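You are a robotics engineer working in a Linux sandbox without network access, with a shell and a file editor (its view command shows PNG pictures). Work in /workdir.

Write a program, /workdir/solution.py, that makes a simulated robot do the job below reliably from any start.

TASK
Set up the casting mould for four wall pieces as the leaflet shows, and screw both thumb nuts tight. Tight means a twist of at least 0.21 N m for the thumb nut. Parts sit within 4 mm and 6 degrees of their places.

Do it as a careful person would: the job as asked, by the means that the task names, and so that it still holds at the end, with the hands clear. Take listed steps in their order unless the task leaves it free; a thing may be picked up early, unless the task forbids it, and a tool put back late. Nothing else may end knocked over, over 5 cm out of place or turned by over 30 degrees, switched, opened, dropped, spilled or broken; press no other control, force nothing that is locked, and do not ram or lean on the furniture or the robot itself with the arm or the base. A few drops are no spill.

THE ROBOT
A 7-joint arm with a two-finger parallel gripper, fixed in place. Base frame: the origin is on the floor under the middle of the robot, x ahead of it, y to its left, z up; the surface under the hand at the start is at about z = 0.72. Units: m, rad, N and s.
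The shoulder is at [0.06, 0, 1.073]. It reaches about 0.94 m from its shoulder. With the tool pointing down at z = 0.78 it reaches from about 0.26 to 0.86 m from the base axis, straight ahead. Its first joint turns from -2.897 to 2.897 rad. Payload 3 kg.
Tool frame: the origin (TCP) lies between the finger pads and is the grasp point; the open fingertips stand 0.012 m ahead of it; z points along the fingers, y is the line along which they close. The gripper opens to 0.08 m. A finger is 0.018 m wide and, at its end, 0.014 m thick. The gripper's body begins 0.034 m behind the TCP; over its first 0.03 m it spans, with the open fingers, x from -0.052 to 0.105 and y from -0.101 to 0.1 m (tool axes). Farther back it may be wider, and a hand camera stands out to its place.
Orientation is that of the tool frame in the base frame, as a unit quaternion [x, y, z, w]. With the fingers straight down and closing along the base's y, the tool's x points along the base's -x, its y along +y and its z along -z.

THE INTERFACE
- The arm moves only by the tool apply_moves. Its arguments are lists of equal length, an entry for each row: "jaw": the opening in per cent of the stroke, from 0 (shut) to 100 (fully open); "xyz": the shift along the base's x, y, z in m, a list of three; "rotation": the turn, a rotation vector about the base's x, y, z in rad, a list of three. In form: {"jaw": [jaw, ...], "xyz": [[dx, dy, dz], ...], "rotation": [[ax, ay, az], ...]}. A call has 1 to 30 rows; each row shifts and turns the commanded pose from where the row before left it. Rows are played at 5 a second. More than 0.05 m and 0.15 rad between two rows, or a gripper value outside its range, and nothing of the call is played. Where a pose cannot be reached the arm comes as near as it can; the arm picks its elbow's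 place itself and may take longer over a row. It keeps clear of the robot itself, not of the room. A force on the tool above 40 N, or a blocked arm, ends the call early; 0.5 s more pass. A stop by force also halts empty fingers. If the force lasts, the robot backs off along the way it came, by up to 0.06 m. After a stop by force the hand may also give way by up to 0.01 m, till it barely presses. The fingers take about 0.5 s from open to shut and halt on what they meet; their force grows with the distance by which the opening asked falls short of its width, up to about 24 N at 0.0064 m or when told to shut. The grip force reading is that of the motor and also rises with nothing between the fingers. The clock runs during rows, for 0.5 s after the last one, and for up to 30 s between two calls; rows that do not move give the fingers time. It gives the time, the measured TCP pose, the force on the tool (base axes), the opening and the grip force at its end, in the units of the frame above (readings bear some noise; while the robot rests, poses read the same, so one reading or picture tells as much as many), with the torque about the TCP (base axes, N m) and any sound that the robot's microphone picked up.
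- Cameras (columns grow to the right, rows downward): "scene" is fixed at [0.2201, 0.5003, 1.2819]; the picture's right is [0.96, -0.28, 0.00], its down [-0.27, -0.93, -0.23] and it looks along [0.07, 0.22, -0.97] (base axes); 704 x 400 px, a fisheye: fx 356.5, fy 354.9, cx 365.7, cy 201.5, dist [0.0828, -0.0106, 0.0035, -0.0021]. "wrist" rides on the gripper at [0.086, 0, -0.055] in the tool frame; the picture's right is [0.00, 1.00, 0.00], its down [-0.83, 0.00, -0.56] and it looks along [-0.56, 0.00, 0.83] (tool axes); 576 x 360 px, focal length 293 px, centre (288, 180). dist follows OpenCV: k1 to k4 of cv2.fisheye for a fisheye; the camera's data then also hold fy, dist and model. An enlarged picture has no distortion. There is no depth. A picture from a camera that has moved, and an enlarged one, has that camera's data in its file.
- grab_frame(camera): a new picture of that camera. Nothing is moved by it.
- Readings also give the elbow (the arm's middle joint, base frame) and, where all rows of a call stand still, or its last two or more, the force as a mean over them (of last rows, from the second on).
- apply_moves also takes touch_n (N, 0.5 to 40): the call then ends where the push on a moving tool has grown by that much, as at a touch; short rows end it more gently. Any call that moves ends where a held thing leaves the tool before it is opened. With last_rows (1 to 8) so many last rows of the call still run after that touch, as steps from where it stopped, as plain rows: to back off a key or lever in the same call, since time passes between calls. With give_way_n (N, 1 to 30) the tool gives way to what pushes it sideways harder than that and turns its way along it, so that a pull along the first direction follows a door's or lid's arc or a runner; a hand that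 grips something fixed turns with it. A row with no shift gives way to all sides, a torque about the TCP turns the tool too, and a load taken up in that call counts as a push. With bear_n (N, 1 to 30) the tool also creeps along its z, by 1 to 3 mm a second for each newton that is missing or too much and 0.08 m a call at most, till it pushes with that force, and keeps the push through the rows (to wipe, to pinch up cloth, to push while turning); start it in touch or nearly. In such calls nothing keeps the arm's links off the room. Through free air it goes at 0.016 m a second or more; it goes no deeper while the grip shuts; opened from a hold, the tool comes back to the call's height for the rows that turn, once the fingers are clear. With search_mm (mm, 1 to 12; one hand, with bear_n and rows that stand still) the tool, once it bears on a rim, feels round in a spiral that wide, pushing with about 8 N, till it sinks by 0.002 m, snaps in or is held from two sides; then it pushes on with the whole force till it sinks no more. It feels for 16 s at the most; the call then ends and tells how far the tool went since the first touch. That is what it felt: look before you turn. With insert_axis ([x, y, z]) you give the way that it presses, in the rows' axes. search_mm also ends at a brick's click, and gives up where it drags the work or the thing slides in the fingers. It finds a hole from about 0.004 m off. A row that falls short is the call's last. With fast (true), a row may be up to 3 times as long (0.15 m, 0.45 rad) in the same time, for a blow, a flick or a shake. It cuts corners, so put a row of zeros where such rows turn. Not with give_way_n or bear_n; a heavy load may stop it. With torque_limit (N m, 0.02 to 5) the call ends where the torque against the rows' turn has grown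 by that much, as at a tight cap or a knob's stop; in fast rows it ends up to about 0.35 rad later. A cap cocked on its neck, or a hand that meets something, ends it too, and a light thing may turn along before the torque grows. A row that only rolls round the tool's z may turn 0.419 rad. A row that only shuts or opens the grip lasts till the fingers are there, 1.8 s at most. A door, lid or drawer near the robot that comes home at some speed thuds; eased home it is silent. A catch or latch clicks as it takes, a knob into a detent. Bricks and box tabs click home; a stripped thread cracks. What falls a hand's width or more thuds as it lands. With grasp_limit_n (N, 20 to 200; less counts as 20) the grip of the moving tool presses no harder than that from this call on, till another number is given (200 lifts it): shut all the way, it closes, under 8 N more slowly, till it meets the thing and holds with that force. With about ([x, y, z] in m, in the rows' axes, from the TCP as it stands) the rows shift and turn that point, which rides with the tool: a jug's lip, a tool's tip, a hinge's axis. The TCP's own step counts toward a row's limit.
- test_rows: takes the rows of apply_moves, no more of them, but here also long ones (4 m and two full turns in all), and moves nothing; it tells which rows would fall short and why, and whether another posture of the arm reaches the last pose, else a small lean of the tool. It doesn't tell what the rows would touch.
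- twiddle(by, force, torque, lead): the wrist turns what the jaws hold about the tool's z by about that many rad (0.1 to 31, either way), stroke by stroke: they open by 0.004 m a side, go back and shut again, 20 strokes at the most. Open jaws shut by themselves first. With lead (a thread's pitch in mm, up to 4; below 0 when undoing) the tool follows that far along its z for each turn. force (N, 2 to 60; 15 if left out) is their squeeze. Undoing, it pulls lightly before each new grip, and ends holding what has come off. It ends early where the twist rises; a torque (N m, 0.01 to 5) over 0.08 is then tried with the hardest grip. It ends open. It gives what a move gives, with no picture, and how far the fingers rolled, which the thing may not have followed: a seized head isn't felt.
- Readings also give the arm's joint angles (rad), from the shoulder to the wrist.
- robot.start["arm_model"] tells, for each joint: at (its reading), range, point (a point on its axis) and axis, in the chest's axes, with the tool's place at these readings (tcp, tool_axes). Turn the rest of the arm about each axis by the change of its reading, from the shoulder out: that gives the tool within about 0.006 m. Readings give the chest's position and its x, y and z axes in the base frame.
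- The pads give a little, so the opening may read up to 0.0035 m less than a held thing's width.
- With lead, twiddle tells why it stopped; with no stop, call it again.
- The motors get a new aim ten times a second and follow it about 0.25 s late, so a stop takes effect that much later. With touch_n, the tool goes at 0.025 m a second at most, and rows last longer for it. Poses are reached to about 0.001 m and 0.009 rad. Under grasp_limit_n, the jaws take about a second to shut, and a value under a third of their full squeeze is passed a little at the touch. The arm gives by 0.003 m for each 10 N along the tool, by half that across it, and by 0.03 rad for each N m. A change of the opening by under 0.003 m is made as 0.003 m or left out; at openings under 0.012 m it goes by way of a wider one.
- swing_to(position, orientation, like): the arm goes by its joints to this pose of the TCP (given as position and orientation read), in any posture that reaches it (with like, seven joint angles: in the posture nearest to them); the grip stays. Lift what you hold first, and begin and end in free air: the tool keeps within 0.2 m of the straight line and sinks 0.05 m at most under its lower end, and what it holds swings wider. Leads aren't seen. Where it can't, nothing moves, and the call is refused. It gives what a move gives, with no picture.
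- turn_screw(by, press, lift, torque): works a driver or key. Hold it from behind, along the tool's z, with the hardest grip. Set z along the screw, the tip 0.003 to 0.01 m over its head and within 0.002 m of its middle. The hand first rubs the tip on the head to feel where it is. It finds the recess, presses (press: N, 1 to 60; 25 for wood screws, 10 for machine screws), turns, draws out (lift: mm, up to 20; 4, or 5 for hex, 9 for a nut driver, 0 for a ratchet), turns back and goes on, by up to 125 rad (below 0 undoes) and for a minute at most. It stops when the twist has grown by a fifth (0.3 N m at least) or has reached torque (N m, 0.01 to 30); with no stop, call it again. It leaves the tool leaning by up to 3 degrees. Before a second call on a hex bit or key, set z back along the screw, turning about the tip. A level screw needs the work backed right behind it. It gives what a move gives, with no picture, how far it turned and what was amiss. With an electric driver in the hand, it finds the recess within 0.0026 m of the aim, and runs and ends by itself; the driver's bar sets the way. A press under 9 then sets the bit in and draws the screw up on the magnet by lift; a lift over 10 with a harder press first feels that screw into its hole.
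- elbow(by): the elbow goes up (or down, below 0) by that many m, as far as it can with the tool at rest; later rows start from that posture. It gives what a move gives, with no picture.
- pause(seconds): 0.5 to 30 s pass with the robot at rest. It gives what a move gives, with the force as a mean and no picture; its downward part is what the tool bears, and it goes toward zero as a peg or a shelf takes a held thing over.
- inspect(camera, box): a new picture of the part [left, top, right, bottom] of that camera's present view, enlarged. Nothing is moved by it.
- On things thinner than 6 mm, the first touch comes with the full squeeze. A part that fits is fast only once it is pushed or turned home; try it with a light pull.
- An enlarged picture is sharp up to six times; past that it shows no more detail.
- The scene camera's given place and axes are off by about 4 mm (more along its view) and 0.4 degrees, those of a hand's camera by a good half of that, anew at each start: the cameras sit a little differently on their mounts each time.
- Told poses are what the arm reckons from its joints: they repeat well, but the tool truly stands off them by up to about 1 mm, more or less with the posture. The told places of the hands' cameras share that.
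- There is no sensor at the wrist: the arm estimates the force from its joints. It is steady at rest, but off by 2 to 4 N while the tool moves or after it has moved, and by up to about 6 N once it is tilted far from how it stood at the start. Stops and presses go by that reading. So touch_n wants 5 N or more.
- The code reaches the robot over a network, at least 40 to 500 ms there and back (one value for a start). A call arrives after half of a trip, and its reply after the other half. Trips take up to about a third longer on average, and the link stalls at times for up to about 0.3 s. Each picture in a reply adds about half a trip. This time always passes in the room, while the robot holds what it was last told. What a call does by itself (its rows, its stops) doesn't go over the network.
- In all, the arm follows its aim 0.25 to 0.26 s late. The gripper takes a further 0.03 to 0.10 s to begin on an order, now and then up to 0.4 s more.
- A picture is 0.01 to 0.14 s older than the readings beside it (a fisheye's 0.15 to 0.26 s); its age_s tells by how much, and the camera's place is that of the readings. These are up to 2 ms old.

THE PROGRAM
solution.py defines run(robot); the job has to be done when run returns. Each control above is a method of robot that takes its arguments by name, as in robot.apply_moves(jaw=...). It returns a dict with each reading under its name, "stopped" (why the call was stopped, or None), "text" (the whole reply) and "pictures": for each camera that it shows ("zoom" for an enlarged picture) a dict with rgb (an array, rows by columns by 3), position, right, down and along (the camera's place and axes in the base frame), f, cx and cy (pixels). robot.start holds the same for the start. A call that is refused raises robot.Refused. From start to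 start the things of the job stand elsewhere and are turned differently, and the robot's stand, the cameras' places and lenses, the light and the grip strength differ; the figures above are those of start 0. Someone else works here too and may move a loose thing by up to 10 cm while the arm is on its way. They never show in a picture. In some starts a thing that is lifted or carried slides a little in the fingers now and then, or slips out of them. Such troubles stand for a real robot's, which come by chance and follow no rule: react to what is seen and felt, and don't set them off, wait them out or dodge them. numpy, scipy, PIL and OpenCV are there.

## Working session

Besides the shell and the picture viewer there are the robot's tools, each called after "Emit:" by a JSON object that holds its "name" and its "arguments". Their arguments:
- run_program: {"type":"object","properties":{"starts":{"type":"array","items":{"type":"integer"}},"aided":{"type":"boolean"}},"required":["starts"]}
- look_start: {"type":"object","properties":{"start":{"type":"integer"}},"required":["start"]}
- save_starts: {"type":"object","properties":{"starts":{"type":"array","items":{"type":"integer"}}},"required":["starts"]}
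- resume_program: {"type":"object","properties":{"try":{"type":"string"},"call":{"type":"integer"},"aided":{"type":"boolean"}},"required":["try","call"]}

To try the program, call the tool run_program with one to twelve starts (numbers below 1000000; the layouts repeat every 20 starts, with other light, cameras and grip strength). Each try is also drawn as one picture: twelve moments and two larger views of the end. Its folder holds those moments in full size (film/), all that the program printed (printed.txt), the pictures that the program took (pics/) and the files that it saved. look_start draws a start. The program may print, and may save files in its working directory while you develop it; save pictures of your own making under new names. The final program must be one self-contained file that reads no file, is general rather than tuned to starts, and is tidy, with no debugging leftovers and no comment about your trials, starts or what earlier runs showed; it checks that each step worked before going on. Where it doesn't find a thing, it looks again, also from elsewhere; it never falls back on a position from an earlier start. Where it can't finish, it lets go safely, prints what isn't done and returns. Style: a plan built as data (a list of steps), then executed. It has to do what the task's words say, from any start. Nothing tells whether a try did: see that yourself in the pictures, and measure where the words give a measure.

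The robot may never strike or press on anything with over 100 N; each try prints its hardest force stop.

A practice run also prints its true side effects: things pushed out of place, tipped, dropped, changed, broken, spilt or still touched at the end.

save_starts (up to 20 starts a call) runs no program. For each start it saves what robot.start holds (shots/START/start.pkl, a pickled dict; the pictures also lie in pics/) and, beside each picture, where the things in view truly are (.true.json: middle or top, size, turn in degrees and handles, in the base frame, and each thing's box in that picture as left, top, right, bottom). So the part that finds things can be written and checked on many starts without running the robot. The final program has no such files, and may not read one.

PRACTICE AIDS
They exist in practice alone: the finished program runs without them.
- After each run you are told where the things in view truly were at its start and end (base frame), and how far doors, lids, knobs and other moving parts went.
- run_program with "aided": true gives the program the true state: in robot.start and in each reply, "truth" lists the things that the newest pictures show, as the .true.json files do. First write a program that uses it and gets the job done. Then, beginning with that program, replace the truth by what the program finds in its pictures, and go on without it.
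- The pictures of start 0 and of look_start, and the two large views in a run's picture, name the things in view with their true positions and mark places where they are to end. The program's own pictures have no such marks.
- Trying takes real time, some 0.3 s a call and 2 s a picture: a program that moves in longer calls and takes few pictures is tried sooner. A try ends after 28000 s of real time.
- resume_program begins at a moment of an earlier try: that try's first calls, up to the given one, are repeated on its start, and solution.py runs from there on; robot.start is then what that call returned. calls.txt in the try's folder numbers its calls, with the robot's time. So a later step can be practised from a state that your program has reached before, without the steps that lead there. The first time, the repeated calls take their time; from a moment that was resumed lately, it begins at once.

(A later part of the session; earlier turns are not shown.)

```bash
cd /workdir; ls -la src src_017 dev; wc -l src/*; cat src/a_geometry.py
```

```text
dev:
total 248
drwxr-xr-x 2 agent agent  4096 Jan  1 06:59 .
drwxr-xr-x 9 agent agent  4096 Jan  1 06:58 ..
-rwxr-xr-x 1 agent agent    61 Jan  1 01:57 build.sh
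-rw-r--r-- 1 agent agent   670 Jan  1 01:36 cal0.pkl
-rw-r--r-- 1 agent agent  1819 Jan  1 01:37 cal1.pkl
-rw-r--r-- 1 agent agent   672 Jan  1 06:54 dropsheet.py
-rw-r--r-- 1 agent agent  1711 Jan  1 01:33 explore_head.py
-rw-r--r-- 1 agent agent   644 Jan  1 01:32 geo.py
-rw-r--r-- 1 agent agent 50010 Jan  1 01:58 lay.pkl
-rw-r--r-- 1 agent agent   304 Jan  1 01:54 layouts.py
-rw-r--r-- 1 agent agent   864 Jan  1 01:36 m1.py
-rw-r--r-- 1 agent agent   621 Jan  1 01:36 m2.py
-rw-r--r-- 1 agent agent  1279 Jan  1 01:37 m3.py
-rw-r--r-- 1 agent agent  7634 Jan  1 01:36 meas.py
-rwxr-xr-x 1 agent agent   184 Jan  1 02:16 mk.sh
-rw-r--r-- 1 agent agent   402 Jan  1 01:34 sheet.py
-rw-r--r-- 1 agent agent   428 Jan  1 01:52 show_survey.py
-rw-r--r-- 1 agent agent  1779 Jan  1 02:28 showfit.py
-rw-r--r-- 1 agent agent 63152 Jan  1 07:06 sol.py
-rw-r--r-- 1 agent agent  2382 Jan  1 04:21 state.py
-rw-r--r-- 1 agent agent  1285 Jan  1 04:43 summ.py
-rw-r--r-- 1 agent agent  1649 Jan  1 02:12 t_cal.py
-rw-r--r-- 1 agent agent   823 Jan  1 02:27 t_clut.py
-rw-r--r-- 1 agent agent  1675 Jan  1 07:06 t_hunt.py
-rw-r--r-- 1 agent agent   680 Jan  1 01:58 t_lay.py
-rw-r--r-- 1 agent agent  1111 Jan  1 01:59 t_map.py
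-rw-r--r-- 1 agent agent   975 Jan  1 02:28 t_rel.py
-rw-r--r-- 1 agent agent   872 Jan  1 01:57 t_search.py
-rw-r--r-- 1 agent agent  2108 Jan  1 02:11 t_sv.py
-rw-r--r-- 1 agent agent   818 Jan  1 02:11 util.py
-rw-r--r-- 1 agent agent  2342 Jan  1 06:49 z_drop.py
-rw-r--r-- 1 agent agent  3509 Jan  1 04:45 z_log.py
-rw-r--r-- 1 agent agent  1056 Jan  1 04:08 z_probe.py
-rw-r--r-- 1 agent agent  1666 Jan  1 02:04 z_survey.py

src:
total 100
drwxr-xr-x 2 agent agent  4096 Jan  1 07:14 .
drwxr-xr-x 9 agent agent  4096 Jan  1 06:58 ..
-rw-r--r-- 1 agent agent 12670 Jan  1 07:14 a_geometry.py
-rw-r--r-- 1 agent agent 18765 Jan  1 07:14 b_vision.py
-rw-r--r-- 1 agent agent  5949 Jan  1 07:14 c_arm.py
-rw-r--r-- 1 agent agent  6584 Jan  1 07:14 d_grips.py
-rw-r--r-- 1 agent agent 27449 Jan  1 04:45 d_job.py
-rw-r--r-- 1 agent agent 10494 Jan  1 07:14 e_scene.py

src_017:
total 72
drwxr-xr-x 2 agent agent  4096 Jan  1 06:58 .
drwxr-xr-x 9 agent agent  4096 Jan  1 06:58 ..
-rw-r--r-- 1 agent agent 10527 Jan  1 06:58 a_geometry.py
-rw-r--r-- 1 agent agent 12305 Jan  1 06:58 b_vision.py
-rw-r--r-- 1 agent agent  4306 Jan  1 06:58 c_arm.py
-rw-r--r-- 1 agent agent 27449 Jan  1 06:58 d_job.py
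  318 src/a_geometry.py
  360 src/b_vision.py
  138 src/c_arm.py
  126 src/d_grips.py
  568 src/d_job.py
  200 src/e_scene.py
 1710 total
"""Sets up the casting mould: two sides, five plates, four cages, the clamp bar and two thumb nuts.

Every thing is found by fitting a wire model of it to pictures of the wrist camera. The job is the
list PLAN; each of its steps is checked in a picture before the next one begins.
Lengths are in mm, angles in rad, and poses are 4 x 4 matrices in the robot's base frame.
"""
import contextlib
import functools
import itertools
from dataclasses import dataclass

import cv2
import numpy as np
from scipy import fft
from scipy.ndimage import gaussian_filter1d
from scipy.spatial.transform import Rotation

PI = np.pi


# ---------------------------------------------------------------- poses

def pose(x=0.0, y=0.0, z=0.0, rx=0.0, ry=0.0, rz=0.0):
    """A shift, and a turn given as a rotation vector."""
    T = np.eye(4)
    T[:3, :3] = Rotation.from_rotvec([rx, ry, rz]).as_matrix()
    T[:3, 3] = x, y, z
    return T


def inv(T):
    return np.linalg.inv(T)


def carry(T, points):
    return np.asarray(points) @ T[:3, :3].T + T[:3, 3]


def turn_of(T):
    return Rotation.from_matrix(T[:3, :3]).as_rotvec()


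def yaw_of(T):
    return np.arctan2(T[1, 0] - T[0, 1], T[0, 0] + T[1, 1])


def wrap(angle, period=2 * PI):
    return (angle + period / 2) % period - period / 2


def raised(T, height):
    return pose(z=height) @ T


def norm(v):
    return np.linalg.norm(v, axis=-1)


def tilt_of(tool):
    """How far the fingers point off straight down."""
    return np.arccos(np.clip(-tool[2, 2], -1, 1))


def frame_along(origin, direction):
    """A pose whose x points along the direction."""
    turn = Rotation.align_vectors([direction], [[1, 0, 0]])[0]
    return pose(*origin, *turn.as_rotvec())


def near(a, b, distance, angle):
    return norm((a - b)[:3, 3]) < distance and norm(turn_of(inv(a) @ b)) < angle


DOWN = pose(ry=PI)                       # fingers straight down, closing along y
CAMERA_PITCH = 0.597
MOUNT = pose(85.7, 0, -55, ry=-CAMERA_PITCH) @ pose(rz=PI / 2)


def tool_pose(point, yaw, tilt=0.0):
    """The tool at a point; with a tilt its fingers point out along the yaw, away from the camera."""
    return pose(*point, rz=yaw) @ pose(ry=-tilt) @ DOWN


# ---------------------------------------------------------------- wire models

def loop(points):
    return list(zip(points, points[1:] + points[:1]))


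def rectangle(x, y, z, a, b):
    return loop([(x - a, y - b, z), (x + a, y - b, z), (x + a, y + b, z), (x - a, y + b, z)])


def ring(x, y, z, radius, corners=16):
    angles = np.arange(corners) * 2 * PI / corners
    return loop([(x + radius * np.cos(a), y + radius * np.sin(a), z) for a in angles])


def uprights(x, y, a, b, low, high):
    return [((x + i, y + j, low), (x + i, y + j, high)) for i in (-a, a) for j in (-b, b)]


def frame(x, y, a, b, low, high):
    return rectangle(x, y, low, a, b) + rectangle(x, y, high, a, b) + uprights(x, y, a, b, low, high)


def block(x, y, a, b, low, high):
    return [((x - a, y - b, low), (x + a, y + b, high))]


def comb(a, gaps, gap, y, b, low, high):
    """The blocks that are left of a strip from -a to a when gaps are cut across it."""
    ends = [-a, *(x + s * gap for x in gaps for s in (-1, 1)), a]
    return [((left, y - b, low), (right, y + b, high)) for left, right in zip(ends[::2], ends[1::2])]


class Shape:
    """Points along a thing's edges with their directions, boxes that fill it, and its plainest edges."""

    def __init__(self, name, edges, boxes, spacing=2.0, plain=()):
        edges = np.array(edges, float)
        span = edges[:, 1] - edges[:, 0]
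        counts = np.maximum(1, np.round(norm(span) / spacing)).astype(int)
        edge = np.repeat(np.arange(len(edges)), counts)
        share = np.concatenate([(np.arange(n) + 0.5) / n for n in counts])
        self.name = name
        self.plain = np.array(plain, float)
        self.points = edges[edge, 0] + span[edge] * share[:, None]
        self.tangents = (span / norm(span)[:, None])[edge]
        self.boxes = np.array(boxes, float)
        self.corners = np.array([c for box in self.boxes for c in itertools.product(*box.T)])
        self.probes = np.concatenate([self.corners, self.boxes.mean(1), self.points[::max(1, round(8 / spacing))]])
        self.radius = norm(self.corners).max()


BASE_HEIGHT, SLOT_Y, STUD_X, STUD_TIP = 20.0, 31.0, 104.0, 85.0


def base_shape():
    """Origin in the middle of its top; x along the slots."""
    edges = frame(0, 0, 125, 62, -BASE_HEIGHT, 0)
    boxes = block(0, 0, 125, 62, -BASE_HEIGHT, -12) + block(0, 0, 125, 24.8, -12, 0)
    for s in (-1, 1):
        edges += rectangle(0, s * SLOT_Y, 0, 88.2, 6.2) + rectangle(0, s * SLOT_Y, -12, 88.2, 6.2)
        edges += ring(s * STUD_X, 0, 64, 8) + ring(s * STUD_X, 0, STUD_TIP, 3.1, 12)
        edges += ring(s * 112, 48, 0.2, 3.7, 12) + ring(s * 112, -48, 0.2, 3.7, 12)
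        boxes += block(0, s * 49.6, 125, 12.4, -12, 0) + block(s * 106.6, 0, 18.4, 62, -12, 0)
        boxes += block(s * STUD_X, 0, 7, 7, 0, 64) + block(s * STUD_X, 0, 3.5, 3.5, 64, STUD_TIP)
    return Shape("base", edges, boxes)


def side_shape():
    """Like every part, it has its origin in the middle of its top and is gripped along y.

    The grooves face +y.
    """
    edges = uprights(0, 0, 88, 6, -60, 0) + rectangle(0, 0, -61, 88, 6)
    boxes = block(0, -2.5, 88, 3.5, -62, -8) + block(0, 0, 88, 6, -62, -50)
    for x in range(-72, 73, 36):
        left, right = (-88 if x == -72 else x - 11.75), (88 if x == 72 else x + 11.75)
        outline = [(left, -6), (right, -6), (right, 6), (x + 5.2, 6), (x + 5.2, 1),
                   (x - 5.2, 1), (x - 5.2, 6), (left, 6)]
        edges += loop([(u, v, 0) for u, v in outline]) + rectangle(x, 3.5, -50, 5.2, 2.5)
        edges += [((u, 6, 0), (u, 6, -50)) for u in (x - 5.2, x + 5.2)]
        boxes += [((left, -6, -8), (right, 1, 0)), ((left, 1, -50), (x - 5.2, 6, 0)),
                  ((x + 5.2, 1, -50), (right, 6, 0))]
    for x in range(-54, 55, 36):
        edges += rectangle(x, 0, -8, 6.25, 6) + uprights(x, 0, 6.25, 6, -8, 0)
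        boxes += block(x, 0, 12.8, 6, -50, -8)
    teeth = [((x - 11.75, -6, 0), (x + 11.75, -6, 0)) for x in (-36, 0, 36)]
    return Shape("side", edges, boxes, plain=frame(0, 0, 88, 6, -61, 0) + teeth)


def plate_shape():
    edges = rectangle(0, 0, 0, 26.9, 3.5) + frame(0, 0, 29.4, 5, -47.5, -2.5)
    edges += rectangle(0, 0, -50, 26.9, 3.5)
    boxes = block(0, 0, 29.4, 5, -47.5, -2.5) + block(0, 0, 26.9, 3.5, -50, 0)
    return Shape("plate", edges, boxes, 1.5, [edges[0], edges[8], ((29.4, 5, -47.5), (29.4, 5, -2.5))])


def cage_shape():
    """A bar with a lug under it, which carries the mesh."""
    edges = frame(0, 0, 42, 6, -19, 0) + rectangle(0, 0, -22, 42, 4.5)[1::2] + rectangle(0, 0, -26.5, 21, 4)[::2]
    edges += [((x, 0, -28), (x, 0, -57)) for x in (-16, 16)] + [((-19, 0, -55), (19, 0, -55))]
    boxes = block(0, 0, 42, 6, -19, 0) + block(0, 0, 42, 4.5, -22, -19) + block(0, 0, 23, 4, -26.5, -22)
    return Shape("cage", edges, boxes + block(0, 0, 19, 0.2, -59, -26.5), 1.5, [edges[0], edges[4]])


def bar_shape():
    edges = frame(0, 0, 118, 11, -12, 0) + ring(STUD_X, 0, 0, 4.9, 24) + ring(-STUD_X, 0, 0, 4.9, 24)
    return Shape("bar", edges, block(0, 0, 118, 11, -12, 0), plain=edges[:1])


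def nut_shape():
    """A wheel with twelve flats, two of which face along y, and a collar under it."""
    rim = np.array(ring(0, 0, 0, 16.05, 12) + ring(0, 0, -12, 16.05, 12))
    edges = list(carry(pose(rz=PI / 12), rim)) + ring(0, 0, 0, 4.3, 20)
    edges += ring(0, 0, -16, 8, 24) + ring(0, 0, -16, 4.3, 20)
    boxes = [b for a, c in ((15.5, 4.1), (11.3, 11.3), (4.1, 15.5)) for b in block(0, 0, a, c, -12, 0)]
    return Shape("nut", edges, boxes + block(0, 0, 5.6, 5.6, -16, -12), 1.5)


def tray_shape(name, a, b, height, slots, gap, length):
    """A block with slots along y. Like every holder, it has its origin in the middle of its foot."""
    edges = frame(0, 0, a, b, 0, height) + [e for x in slots for e in rectangle(x, 0, height, gap, length)]
    boxes = block(0, 0, a, b, 0, 5) + comb(a, slots, gap, 0, b, 0, height)
    for s in (-1, 1):
        boxes += block(0, s * (b + length) / 2, a, (b - length) / 2, 0, height)
    return Shape(name, edges, boxes)


def rack_shape(notches):
    edges, boxes = rectangle(0, 0, 0, 95, 37) + rectangle(0, 0, 5, 95, 26), block(0, 0, 95, 37, 0, 5)
    for y in (-31, 31):
        teeth = comb(95, notches, 6.6, y, 5, 0, 52)
        edges += uprights(0, y, 95, 5, 5, 52)
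        edges += [e for (left, *_), (right, *_) in teeth
                  for e in rectangle((left + right) / 2, y, 52, (right - left) / 2, 5)]
        boxes += teeth + block(0, y, 95, 5, 0, 46)
    return Shape("cage holder", edges, boxes)


BASE, SIDE, PLATE, CAGE, BAR, NUT = (make() for make in (
    base_shape, side_shape, plate_shape, cage_shape, bar_shape, nut_shape))
ACROSS = pose(rz=PI / 2)
PLATE_SLOTS, CAGE_NOTCHES = (-88, -44, 0, 44, 88), (-72, -24, 24, 72)

# What stands on the table at the start: each kit is a list of shapes and their poses in it.
KITS = {
    "base": [(BASE, pose(z=BASE_HEIGHT))],
    "side": [(tray_shape("side holder", 42, 100, 15, (-24, 24), 6.6, 89.3), ACROSS),
             (SIDE, pose(0, -24, 67)), (SIDE, pose(0, 24, 67, rz=PI))],
    "plate": [(tray_shape("plate holder", 105, 38, 14.5, PLATE_SLOTS, 5.6, 30.2), pose())]
    + [(PLATE, pose(x, 0, 55) @ ACROSS) for x in PLATE_SLOTS],
    "cage": [(rack_shape(CAGE_NOTCHES), pose())] + [(CAGE, pose(x, 0, 68) @ ACROSS) for x in CAGE_NOTCHES],
    "bar": [(BAR, pose(z=12))],
    "nut": [(NUT, pose(z=16))],
    "leaflet": [(Shape("leaflet", [((-210, 0, 1), (210, 0, 1))], block(0, 1, 210, 1, 0, 1), 4), pose()),
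                (Shape("leaflet", [((x, 0, 0), (x, 0, 297)) for x in (-210, 210)],
                       block(0, 25, 210, 25, 0, 297), 4), pose(rx=-0.47))],
}


@dataclass(eq=False)
class Thing:
    shape: Shape
    pose: np.ndarray

    def points(self):
        return carry(self.pose, self.shape.points)

    def lowest(self):
        return carry(self.pose, self.shape.corners)[:, 2].min()

    def middle(self):
        return carry(self.pose, (self.shape.corners.min(0) + self.shape.corners.max(0)) / 2)

    def hides(self, points, eye):
        """Which of the points this thing hides from the eye."""
        back = inv(self.pose)
        start = carry(back, points)[:, None]
        ray = carry(back, eye) - start + 1e-9
        a = (self.shape.boxes[:, 0] + 0.2 - start) / ray
        b = (self.shape.boxes[:, 1] - 0.2 - start) / ray
        enter, leave = np.minimum(a, b).max(-1), np.maximum(a, b).min(-1)
        return ((leave > np.maximum(enter, 0)) & (enter < 1)).any(1)

    def distances(self, points):
        """How far each point is from this thing; below zero inside it."""
        points = carry(inv(self.pose), points)[:, None]
        gap = np.maximum(self.shape.boxes[:, 0] - points, points - self.shape.boxes[:, 1])
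        return (norm(np.maximum(gap, 0)) + np.minimum(gap.max(-1), 0)).min(1)

    def distance(self, other):
        if norm((self.pose - other.pose)[:3, 3]) > self.shape.radius + other.shape.radius + 30:
            return 30.0
        return min(a.distances(carry(b.pose, b.shape.probes)).min() for a, b in ((self, other), (other, self)))


def kit(name, at=np.eye(4)):
    return [Thing(shape, at @ place) for shape, place in KITS[name]]


def edges_of(things):
    return (np.concatenate([t.points() for t in things]),
            np.concatenate([t.shape.tangents @ t.pose[:3, :3].T for t in things]))


def shift(things, motion):
    for thing in things:
        thing.pose = motion @ thing.pose


@functools.lru_cache(maxsize=None)
def fingers(gap):
    """The two fingers at this opening, in the tool's frame."""
    boxes = []
    for s in (-1, 1):
        for low, high, thick in ((-6, 12, 14), (-14, -6, 18.5), (-24, -14, 23), (-40, -24, 27)):
            boxes += block(0, s * (gap + thick) / 2, 9 if low == -6 else 10.5, thick / 2, low, high)
    return Shape("fingers", [e for s in (-1, 1) for e in frame(0, s * (gap / 2 + 7), 9, 7, -6, 12)], boxes, 9)


def body_shape():
    """The gripper's body, the camera and the wrist, in the tool's frame."""
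    parts = [(0, 0, 22, 103, -70, -34), (0, 0, 33, 104, -105, -70), (26.5, 0, 80, 16, -115, -44),
             (0, 0, 62, 62, -260, -105)]
    return Shape("body", [e for p in parts[:3] for e in frame(*p)], [b for p in parts for b in block(*p)], 15)


BODY = body_shape()


def visible(points, eye, things):
    seen = np.ones(len(points), bool)
    for thing in things:
        seen[seen] = ~thing.hides(points[seen], eye)
    return seen
```

```bash
cd /workdir; cat src/b_vision.py
```

```text
# ---------------------------------------------------------------- vision

class Picture:
    """A picture of the wrist camera. The lens thing's pose is the error of the camera's mount."""

    def __init__(self, data, gap, lens):
        self.rgb = data["rgb"].astype(np.float32)
        self.size = np.array(self.rgb.shape[1::-1])
        self.f, self.centre = data["f"], np.array([data["cx"], data["cy"]]) - 0.5
        axes = np.column_stack([data[key] for key in ("right", "down", "along")])
        self.told = pose(*np.multiply(data["position"], 1000), *Rotation.from_matrix(axes).as_rotvec())
        self.tool = self.told @ inv(MOUNT)
        self.fingers = Thing(fingers(round(gap)), self.tool)
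        self.lens = lens

    @property
    def camera(self):
        return self.told @ self.lens.pose

    def project(self, points):
        q = carry(inv(self.camera), points)
        return self.centre + self.f * q[..., :2] / np.maximum(q[..., 2:], 1)

    def scale(self, points):
        """Pixels to the mm at these points."""
        return self.f / np.maximum(carry(inv(self.camera), points)[..., 2], 1)

    def shows(self, points, world, margin=5):
        uv = self.project(points)
        seen = ((uv > margin) & (uv < self.size - margin)).all(1)
        seen[seen] = visible(points[seen], self.camera[:3, 3], [self.fingers, *world])
        return seen

    def rays(self, uv):
        """The directions in which these pixels look."""
        flat = (uv - self.centre) / self.f
        return np.concatenate([flat, np.ones_like(flat[..., :1])], -1) @ self.camera[:3, :3].T

    def field(self, blur):
        """The edge field of the blurred picture, as two planes."""
        field = edge_field(cv2.GaussianBlur(self.rgb, (0, 0), blur), 5.0 / max(blur, 1) ** 0.7)
        return np.dstack([field.real, field.imag]).astype(np.float32)

    def agreement(self, field, points, tangents):
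        """How well the field bears out rows of edge points: 1 at the best."""
        uv = self.project(points)
        along = (self.project(points + tangents) - uv) @ np.array([1, 1j], np.complex64)
        across = -along ** 2 / (np.abs(along) ** 2 + 1e-9)
        found = np.concatenate([lookup(field, uv[k:k + 30000]) for k in range(0, len(uv), 30000)])
        return found[..., 0] * across.real + found[..., 1] * across.imag

    def normals(self, points, tangents):
        along = self.project(points + 0.1 * tangents) - self.project(points)
        return along[:, ::-1] * [1, -1] / (norm(along)[:, None] + 1e-9)

    def unmasked(self, things=()):
        """1 where the fingers and these things leave the view free."""
        mask = np.ones(self.rgb.shape[:2], np.uint8)
        for thing in (self.fingers, *things):
            for box in thing.shape.corners.reshape(-1, 8, 3):
                outline = cv2.convexHull(self.project(carry(thing.pose, box)).astype(np.int32))
                cv2.fillConvexPoly(mask, outline, 0)
        return cv2.erode(mask, np.ones((9, 9), np.uint8))


def lookup(image, uv):
    """The image's values at an array of pixel positions; zero outside."""
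    flat = uv.reshape(len(uv), -1, 2).astype(np.float32)
    return cv2.remap(image, flat, None, cv2.INTER_LINEAR).reshape(uv.shape[:-1] + image.shape[2:])


def slopes(image):
    return (cv2.Sobel(image, cv2.CV_32F, 1, 0) + 1j * cv2.Sobel(image, cv2.CV_32F, 0, 1)) / 8


def edge_field(image, faint):
    """exp(2i x the direction across the edge) wherever the image has an edge that is not faint."""
    square = (slopes(image) ** 2).sum(-1)
    return square / (np.abs(square) + faint ** 2)


def plan_views(pictures, height, corner, cells, cell):
    """Each picture laid onto a level plane, with a mask of the cells that it covers."""
    grid = np.array([[cell, 0, corner[0]], [0, cell, corner[1]], [0, 0, height], [0, 0, 1]])
    for picture in pictures:
        lens = np.array([[picture.f, 0, picture.centre[0]], [0, picture.f, picture.centre[1]], [0, 0, 1]])
        warp = dict(M=lens @ inv(picture.camera)[:3] @ grid, dsize=tuple(cells),
                    flags=cv2.INTER_LINEAR | cv2.WARP_INVERSE_MAP)
        blur = 0.6 * cell * picture.f / (picture.camera[2, 3] - height)
        yield (cv2.warpPerspective(cv2.GaussianBlur(picture.rgb, (0, 0), blur), **warp),
               cv2.erode(cv2.warpPerspective(picture.unmasked(), **warp), np.ones((5, 5), np.uint8)))


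def plan_edges(pictures, *plane):
    """The mean edge field of the pictures on a level plane."""
    total, count = 0, 0
    for image, covered in plan_views(pictures, *plane):
        total, count = total + covered * edge_field(image, 5.0), count + covered
    return (total / np.maximum(count, 1)).astype(np.complex64)


def busy_spots(pictures, height, centre, reach, cell=3.0):
    """Points at this height through which no picture sees a plain surface."""
    corner, cells = centre[:2] - reach, [int(2 * reach / cell)] * 2
    busy, count = True, 0
    for image, covered in plan_views(pictures, height, corner, cells, cell):
        sharp = covered * (np.abs(edge_field(image, 14.0)) > 0.5)
        busy, count = busy & (cv2.dilate(sharp, np.ones((5, 5), np.uint8)) >= covered), count + covered
    solid = cv2.erode((busy & (count >= 2)).astype(np.uint8), np.ones((3, 3), np.uint8))
    rows, columns = np.nonzero(solid[::2, ::2])
    return np.column_stack([corner[0] + 2 * cell * columns, corner[1] + 2 * cell * rows, rows * 0 + height])


def search(things, pictures, table, centre, reach, yaws, cell, count=4):
    """Looks for a group of things, modelled about the origin, standing within reach of the centre.

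    Returns the likeliest (score, pose) pairs.
    """
    points, tangents = edges_of(things)
    keep = np.abs(tangents[:, 2]) < 0.3
    for x, y in itertools.product((-2e4, 2e4), repeat=2):
        keep &= visible(points, [x, y, 1e5], things)
    spots, turns = points[keep, :2] @ [1, 1j], (tangents[keep, :2] @ [1j, -1]) ** 2
    heights = points[keep, 2]
    layer = np.round((heights.max() - heights) / 7)
    layers = [layer == k for k in np.unique(layer) if np.mean(layer == k) > 0.1]
    half = np.broadcast_to(reach, 2) + np.abs(spots).max()
    cells = [fft.next_fast_len(int(2 * h / cell) + 2) for h in half]
    corner = np.asarray(centre[:2]) - half
    spectra = [fft.fft2(plan_edges(pictures, table + np.median(heights[k]), corner, cells, cell))
               for k in layers]
    best, best_yaw = np.full(cells[::-1], -1.0, np.float32), np.zeros(cells[::-1])
    for yaw in yaws:
        product = 0
        for k, spectrum in zip(layers, spectra):
            at = np.round(spots[k] * np.exp(1j * yaw) / cell)
            template = np.zeros(cells[::-1], np.complex64)
            np.add.at(template, (at.imag.astype(int), at.real.astype(int)), turns[k] * np.exp(2j * yaw))
            product = product + spectrum * np.conj(fft.fft2(template))
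        score = fft.ifft2(product).real / np.sum(layers)
        best_yaw[score > best] = yaw
        best = np.maximum(best, score)
    x, y = np.meshgrid(corner[0] + cell * np.arange(cells[0]), corner[1] + cell * np.arange(cells[1]))
    best[(np.abs(np.dstack([x, y]) - centre[:2]) > reach).any(-1)] = -1
    found = []
    for _ in range(count):
        peak = np.unravel_index(best.argmax(), best.shape)
        found.append((best[peak], pose(x[peak], y[peak], table, rz=best_yaw[peak])))
        best[np.hypot(x - x[peak], y - y[peak]) < 25] = -1
    return found


def scan(things, pictures, world, pivot=np.eye(4), **spans):
    """Moves a group of things to the best pose of a grid round a pivot, given in its first member's frame.

    Each span is (reach, step) for a shift along, or a turn about, one of the pivot's axes.
    """
    steps = [spans.get(axis, (0, 1)) for axis in ("x", "y", "z", "rx", "ry", "rz")]
    axes = [np.arange(-round(reach / step), round(reach / step) + 1) * step for reach, step in steps]
    grid = np.array(list(itertools.product(*axes)))
    turns = Rotation.from_rotvec(-grid[:, 3:]).as_matrix()
    anchor = things[0].pose @ pivot
    points, tangents = edges_of(things)
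    coarseness = max(step for reach, step in steps[:3] if reach)
    score = np.zeros(len(grid))
    for picture in pictures:
        seen = np.flatnonzero(picture.shows(points, world))
        if len(seen) < 10:
            continue
        chosen = seen[np.linspace(0, len(seen) - 1, min(len(seen), 250)).astype(int)]
        field = picture.field(max(0.7, 0.3 * coarseness * np.median(picture.scale(points[chosen]))))
        moved = carry(inv(anchor), points[chosen]) @ turns + grid[:, None, :3]
        turned = tangents[chosen] @ anchor[:3, :3] @ turns @ anchor[:3, :3].T
        score += len(seen) * picture.agreement(field, carry(anchor, moved), turned).mean(1)
    shift(things, anchor @ pose(*grid[score.argmax()]) @ inv(anchor))


def unexplained(picture, world):
    """1 where a picture has no edge of a known thing, and neither the fingers nor the leaflet."""
    mask = np.ones(picture.rgb.shape[:2], np.uint8)
    points, tangents = edges_of(world)
    seen = picture.shows(points, world, 0)
    strokes = np.stack([picture.project(points[seen] + s * tangents[seen]) for s in (-1, 1)], 1)
    cv2.polylines(mask, np.round(strokes).astype(np.int32), False, 0, 2)
    return mask * picture.unmasked([t for t in world if t.shape.name == "leaflet"])


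def straight_edges(picture, mask):
    """The ends of a picture's straight edges within the mask."""
    detector = cv2.createLineSegmentDetector()
    found = [detector.detect(picture.rgb[..., k].astype(np.uint8))[0] for k in (0, 2)]
    ends = np.concatenate([np.zeros((0, 1, 4))] + [f for f in found if f is not None]).reshape(-1, 2, 2)
    ends = ends[norm(ends[:, 1] - ends[:, 0]) > 12]
    along = np.linspace(ends[:, 0], ends[:, 1], 12, axis=1)
    return ends[lookup(mask, along).mean(1) > 0.4] if len(ends) else ends


def edges_in_space(pictures, masks, table, centre, reach, count=30):
    """The ends of the plainest straight edges that several pictures share."""
    flat, found = [straight_edges(p, mask) for p, mask in zip(pictures, masks)], []
    for i, j in itertools.permutations(range(len(pictures)), 2):
        eye, other = pictures[i].camera[:3, 3], pictures[j].camera[:3, 3]
        rays = pictures[i].rays(flat[i])
        planes = np.cross(*pictures[j].rays(flat[j]).transpose(1, 0, 2))
        depth = planes @ (other - eye) / (rays @ planes.T + 1e-12)
        ends = eye + depth.transpose(0, 2, 1)[..., None] * rays[:, None]
        span = flat[j][:, 1] - flat[j][:, 0]
        share = ((pictures[j].project(ends) - flat[j][:, :1]) * span[:, None]).sum(-1) / norm(span)[:, None] ** 2
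        keep = (np.abs(ends[..., 2] - table - 90) < 94) & (norm(ends[..., :2] - centre[:2]) < reach)
        found.append(ends[(keep & (np.abs(share - 0.5) < 0.7)).all(-1)])
    ends = np.concatenate(found)
    ends = ends[norm(ends[:, 1] - ends[:, 0]) > 15]
    if not len(ends):
        return []
    points, span = np.linspace(ends[:, 0], ends[:, 1], 12, axis=1), ends[:, 1] - ends[:, 0]
    scores = np.sort([p.agreement(p.field(0.8), points, span[:, None] / 100).mean(1) for p in pictures], axis=0)
    merit, chosen = scores[-3:].mean(0) ** 2 * np.sqrt(np.minimum(norm(span), 80)), []
    while len(chosen) < count and merit.max() > 0:
        chosen.append(ends[merit.argmax()])
        merit[np.minimum(norm(ends - chosen[-1]).max(1), norm(ends[:, ::-1] - chosen[-1]).max(1)) < 5] = 0
    return chosen


def poses_on(shape, ends):
    """The poses of a shape in which one of its plain edges runs along the given one."""
    rolls = [pose(rx=angle) for angle in np.arange(0, 2 * PI, PI / 24)]
    length, poses = norm(ends[1] - ends[0]), [np.zeros((0, 4, 4))]
    for (a, b), (start, end) in itertools.product(shape.plain, (ends, ends[::-1])):
        spare = norm(b - a) - length
        if -8 < spare < 3 * length:
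            slides = np.array([pose(-x) for x in np.linspace(0, spare, int(min(abs(spare) / 3, 12)) + 2)])
            laid = frame_along(start, end - start) @ slides[:, None] @ rolls @ inv(frame_along(a, b - a))
            poses.append(laid.reshape(-1, 4, 4))
    return np.concatenate(poses)


def guess_poses(shape, pictures, masks, table, centre, reach, count=36):
    """Likely poses of a thing that may lie or lean anyhow, from the edges within the masks."""
    some = np.linspace(0, len(shape.points) - 1, 110).astype(int)
    eyes = Rotation.create_group("I").apply([[170, 290, 90]])
    in_sight = np.array([~Thing(shape, np.eye(4)).hides(shape.points[some], eye) for eye in eyes])
    fields = [picture.field(1.3) * mask[..., None] for picture, mask in zip(pictures, masks)]
    guesses = []
    for ends in edges_in_space(pictures, masks, table, centre, reach):
        poses = poses_on(shape, ends)
        poses = poses[(poses[:, 2, :3] @ shape.corners.T).min(1) + poses[:, 2, 3] > table - 7]
        if not len(poses):
            continue
        turns, scores = poses[:, :3, :3].transpose(0, 2, 1), 0
        points, tangents = shape.points[some] @ turns + poses[:, None, :3, 3], shape.tangents[some] @ turns
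        for picture, field in zip(pictures, fields):
            towards = (turns @ (picture.camera[:3, 3] - poses[:, :3, 3])[..., None])[..., 0]
            borne = picture.agreement(field, points, tangents) - 0.15
            scores = scores + (borne * in_sight[(towards @ eyes.T).argmax(1)]).sum(1)
        for _ in range(3):
            best = scores.argmax()
            guesses.append((scores[best], poses[best]))
            scores[norm(points - points[best]).max(1) < 10] = -np.inf
    found = []
    for score, guess in sorted(guesses, key=lambda option: -option[0]):
        if score > 0 and not any(near(guess, other, 4, 0.12) for other in found):
            found.append(guess)
    return found[:count]


@dataclass
class Marks:
    """Model points that a picture shows, and the edges that it has next to them."""
    picture: Picture
    points: np.ndarray
    normals: np.ndarray
    pixels: np.ndarray
    weights: np.ndarray
    misses: np.ndarray

    @classmethod
    def find(cls, things, picture, world, reach):
        points, tangents = edges_of(things)
        seen = picture.shows(points, world)
        if seen.sum() < 3:
            return None
        points, normals = points[seen], picture.normals(points[seen], tangents[seen])
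        uv, scale = picture.project(points), picture.scale(points)
        limit = np.clip(reach * scale, 1.5, 25)[:, None]
        offsets = np.arange(-int(limit.max()) - 5, int(limit.max()) + 5.1, 0.5)
        lines = uv[:, None] + normals[:, None] * offsets[:, None]
        beside = (normals[:, ::-1] * [1, -1] * np.clip(0.35 * scale, 0.5, 1.5)[:, None])[:, None]
        profile = np.mean([lookup(picture.rgb, np.clip(lines + k * beside, 0, picture.size - 1))
                           for k in range(-2, 3)], 0)
        slope = 2 * norm(gaussian_filter1d(profile, 1.6, axis=1, order=1))
        before, here, after = slope[:, :-2], slope[:, 1:-1], slope[:, 2:]
        peaks = (here >= before) & (here > after) & (np.abs(offsets[1:-1]) <= limit)
        merit = peaks * np.minimum(here, 20) * np.exp(-(offsets[1:-1] / limit) ** 2)
        at = np.arange(len(points)), merit.argmax(1)
        offset = offsets[1:-1][at[1]] + 0.25 * (before - after)[at] / ((before + after - 2 * here)[at] - 1e-9)
        weights = peaks[at] * np.clip((here[at] - 2.5) / 8, 0, 1)
        offset = np.where(peaks[at], offset, 0)
        misses = np.where(weights > 0.1, np.abs(offset) / np.maximum(0.5 * scale, 0.8), np.inf)
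        return cls(picture, carry(inv(things[0].pose), points), normals, uv + normals * offset[:, None],
                   weights, misses)

    def equations(self, anchor, pivot):
        """The misfits, and how they change with moves about the pivot and with the camera's pose."""
        to_camera, points = inv(self.picture.camera) @ anchor @ pivot, carry(inv(pivot), self.points)
        q = carry(to_camera, points)
        flat = q[:, :2] / q[:, 2:]
        misfit = ((self.picture.centre + self.picture.f * flat - self.pixels) * self.normals).sum(1)
        g = self.picture.f / q[:, 2:] * np.column_stack([self.normals, -(self.normals * flat).sum(1)])
        h = g @ to_camera[:3, :3]
        return misfit, np.hstack([h, np.cross(points, h), -g, -np.cross(q, g)])


def marks_of(things, pictures, world, reach):
    return [m for m in (Marks.find(things, p, world, reach) for p in pictures) if m]


def fit(things, pictures, world, freedom, reaches=(1.5, 0.9, 0.6), lens_freedom=(0,) * 6, given=None,
        pivot=np.eye(4)):
    """Fits a group of things to the edges in the pictures, or to the given marks.

    freedom tells how far the group may be off, along and about the pivot's axes.
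    Returns the share of its visible edges that the pictures bear out.
    """
    stiffness = 1 / np.maximum(np.r_[freedom, lens_freedom], 1e-7) ** 2
    lens, moved = pictures[0].lens, np.zeros(12)
    for reach in reaches:
        marks = given or marks_of(things, pictures, world, reach)
        for _ in range(4):
            normal, drive = np.diag(stiffness), stiffness * moved
            for m in marks:
                misfit, rates = m.equations(things[0].pose, pivot)
                slack = np.maximum(0.3 * reach * m.picture.scale(carry(things[0].pose, m.points)), 0.6)
                weighted = rates.T * (0.25 * m.weights / (1 + (misfit / slack) ** 2))
                normal, drive = normal + weighted @ rates, drive + weighted @ misfit
            step = -np.linalg.solve(normal, drive)
            anchor = things[0].pose @ pivot
            shift(things, anchor @ pose(*step[:6]) @ inv(anchor))
            lens.pose = lens.pose @ pose(*step[6:])
            moved += step
    return support(things, pictures, world)


def support(things, pictures, world):
    """The share of the things' visible edges that the pictures bear out."""
    marks = marks_of(things, pictures, world, 1.5)
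    return sum((m.misses < 1).sum() for m in marks) / max(sum(len(m.misses) for m in marks), 30)


def evidence(thing, pictures, masks, world):
    """The length of a thing's edges that a picture bears out within its mask, less that which it gainsays."""
    totals = []
    for picture, mask in zip(pictures, masks):
        for m in marks_of([thing], [picture], world + [thing], 1.5):
            uv = picture.project(carry(thing.pose, m.points))
            cells = np.round(uv / (2.5 * picture.scale(thing.middle())))
            hits, misses = (lookup(mask, uv) > 0) & (m.misses < 1), m.misses > 1.5
            totals.append(2.5 * (len(np.unique(cells[hits], axis=0)) - len(np.unique(cells[misses], axis=0))))
    return sum(totals) / max(len(totals), 3)
```

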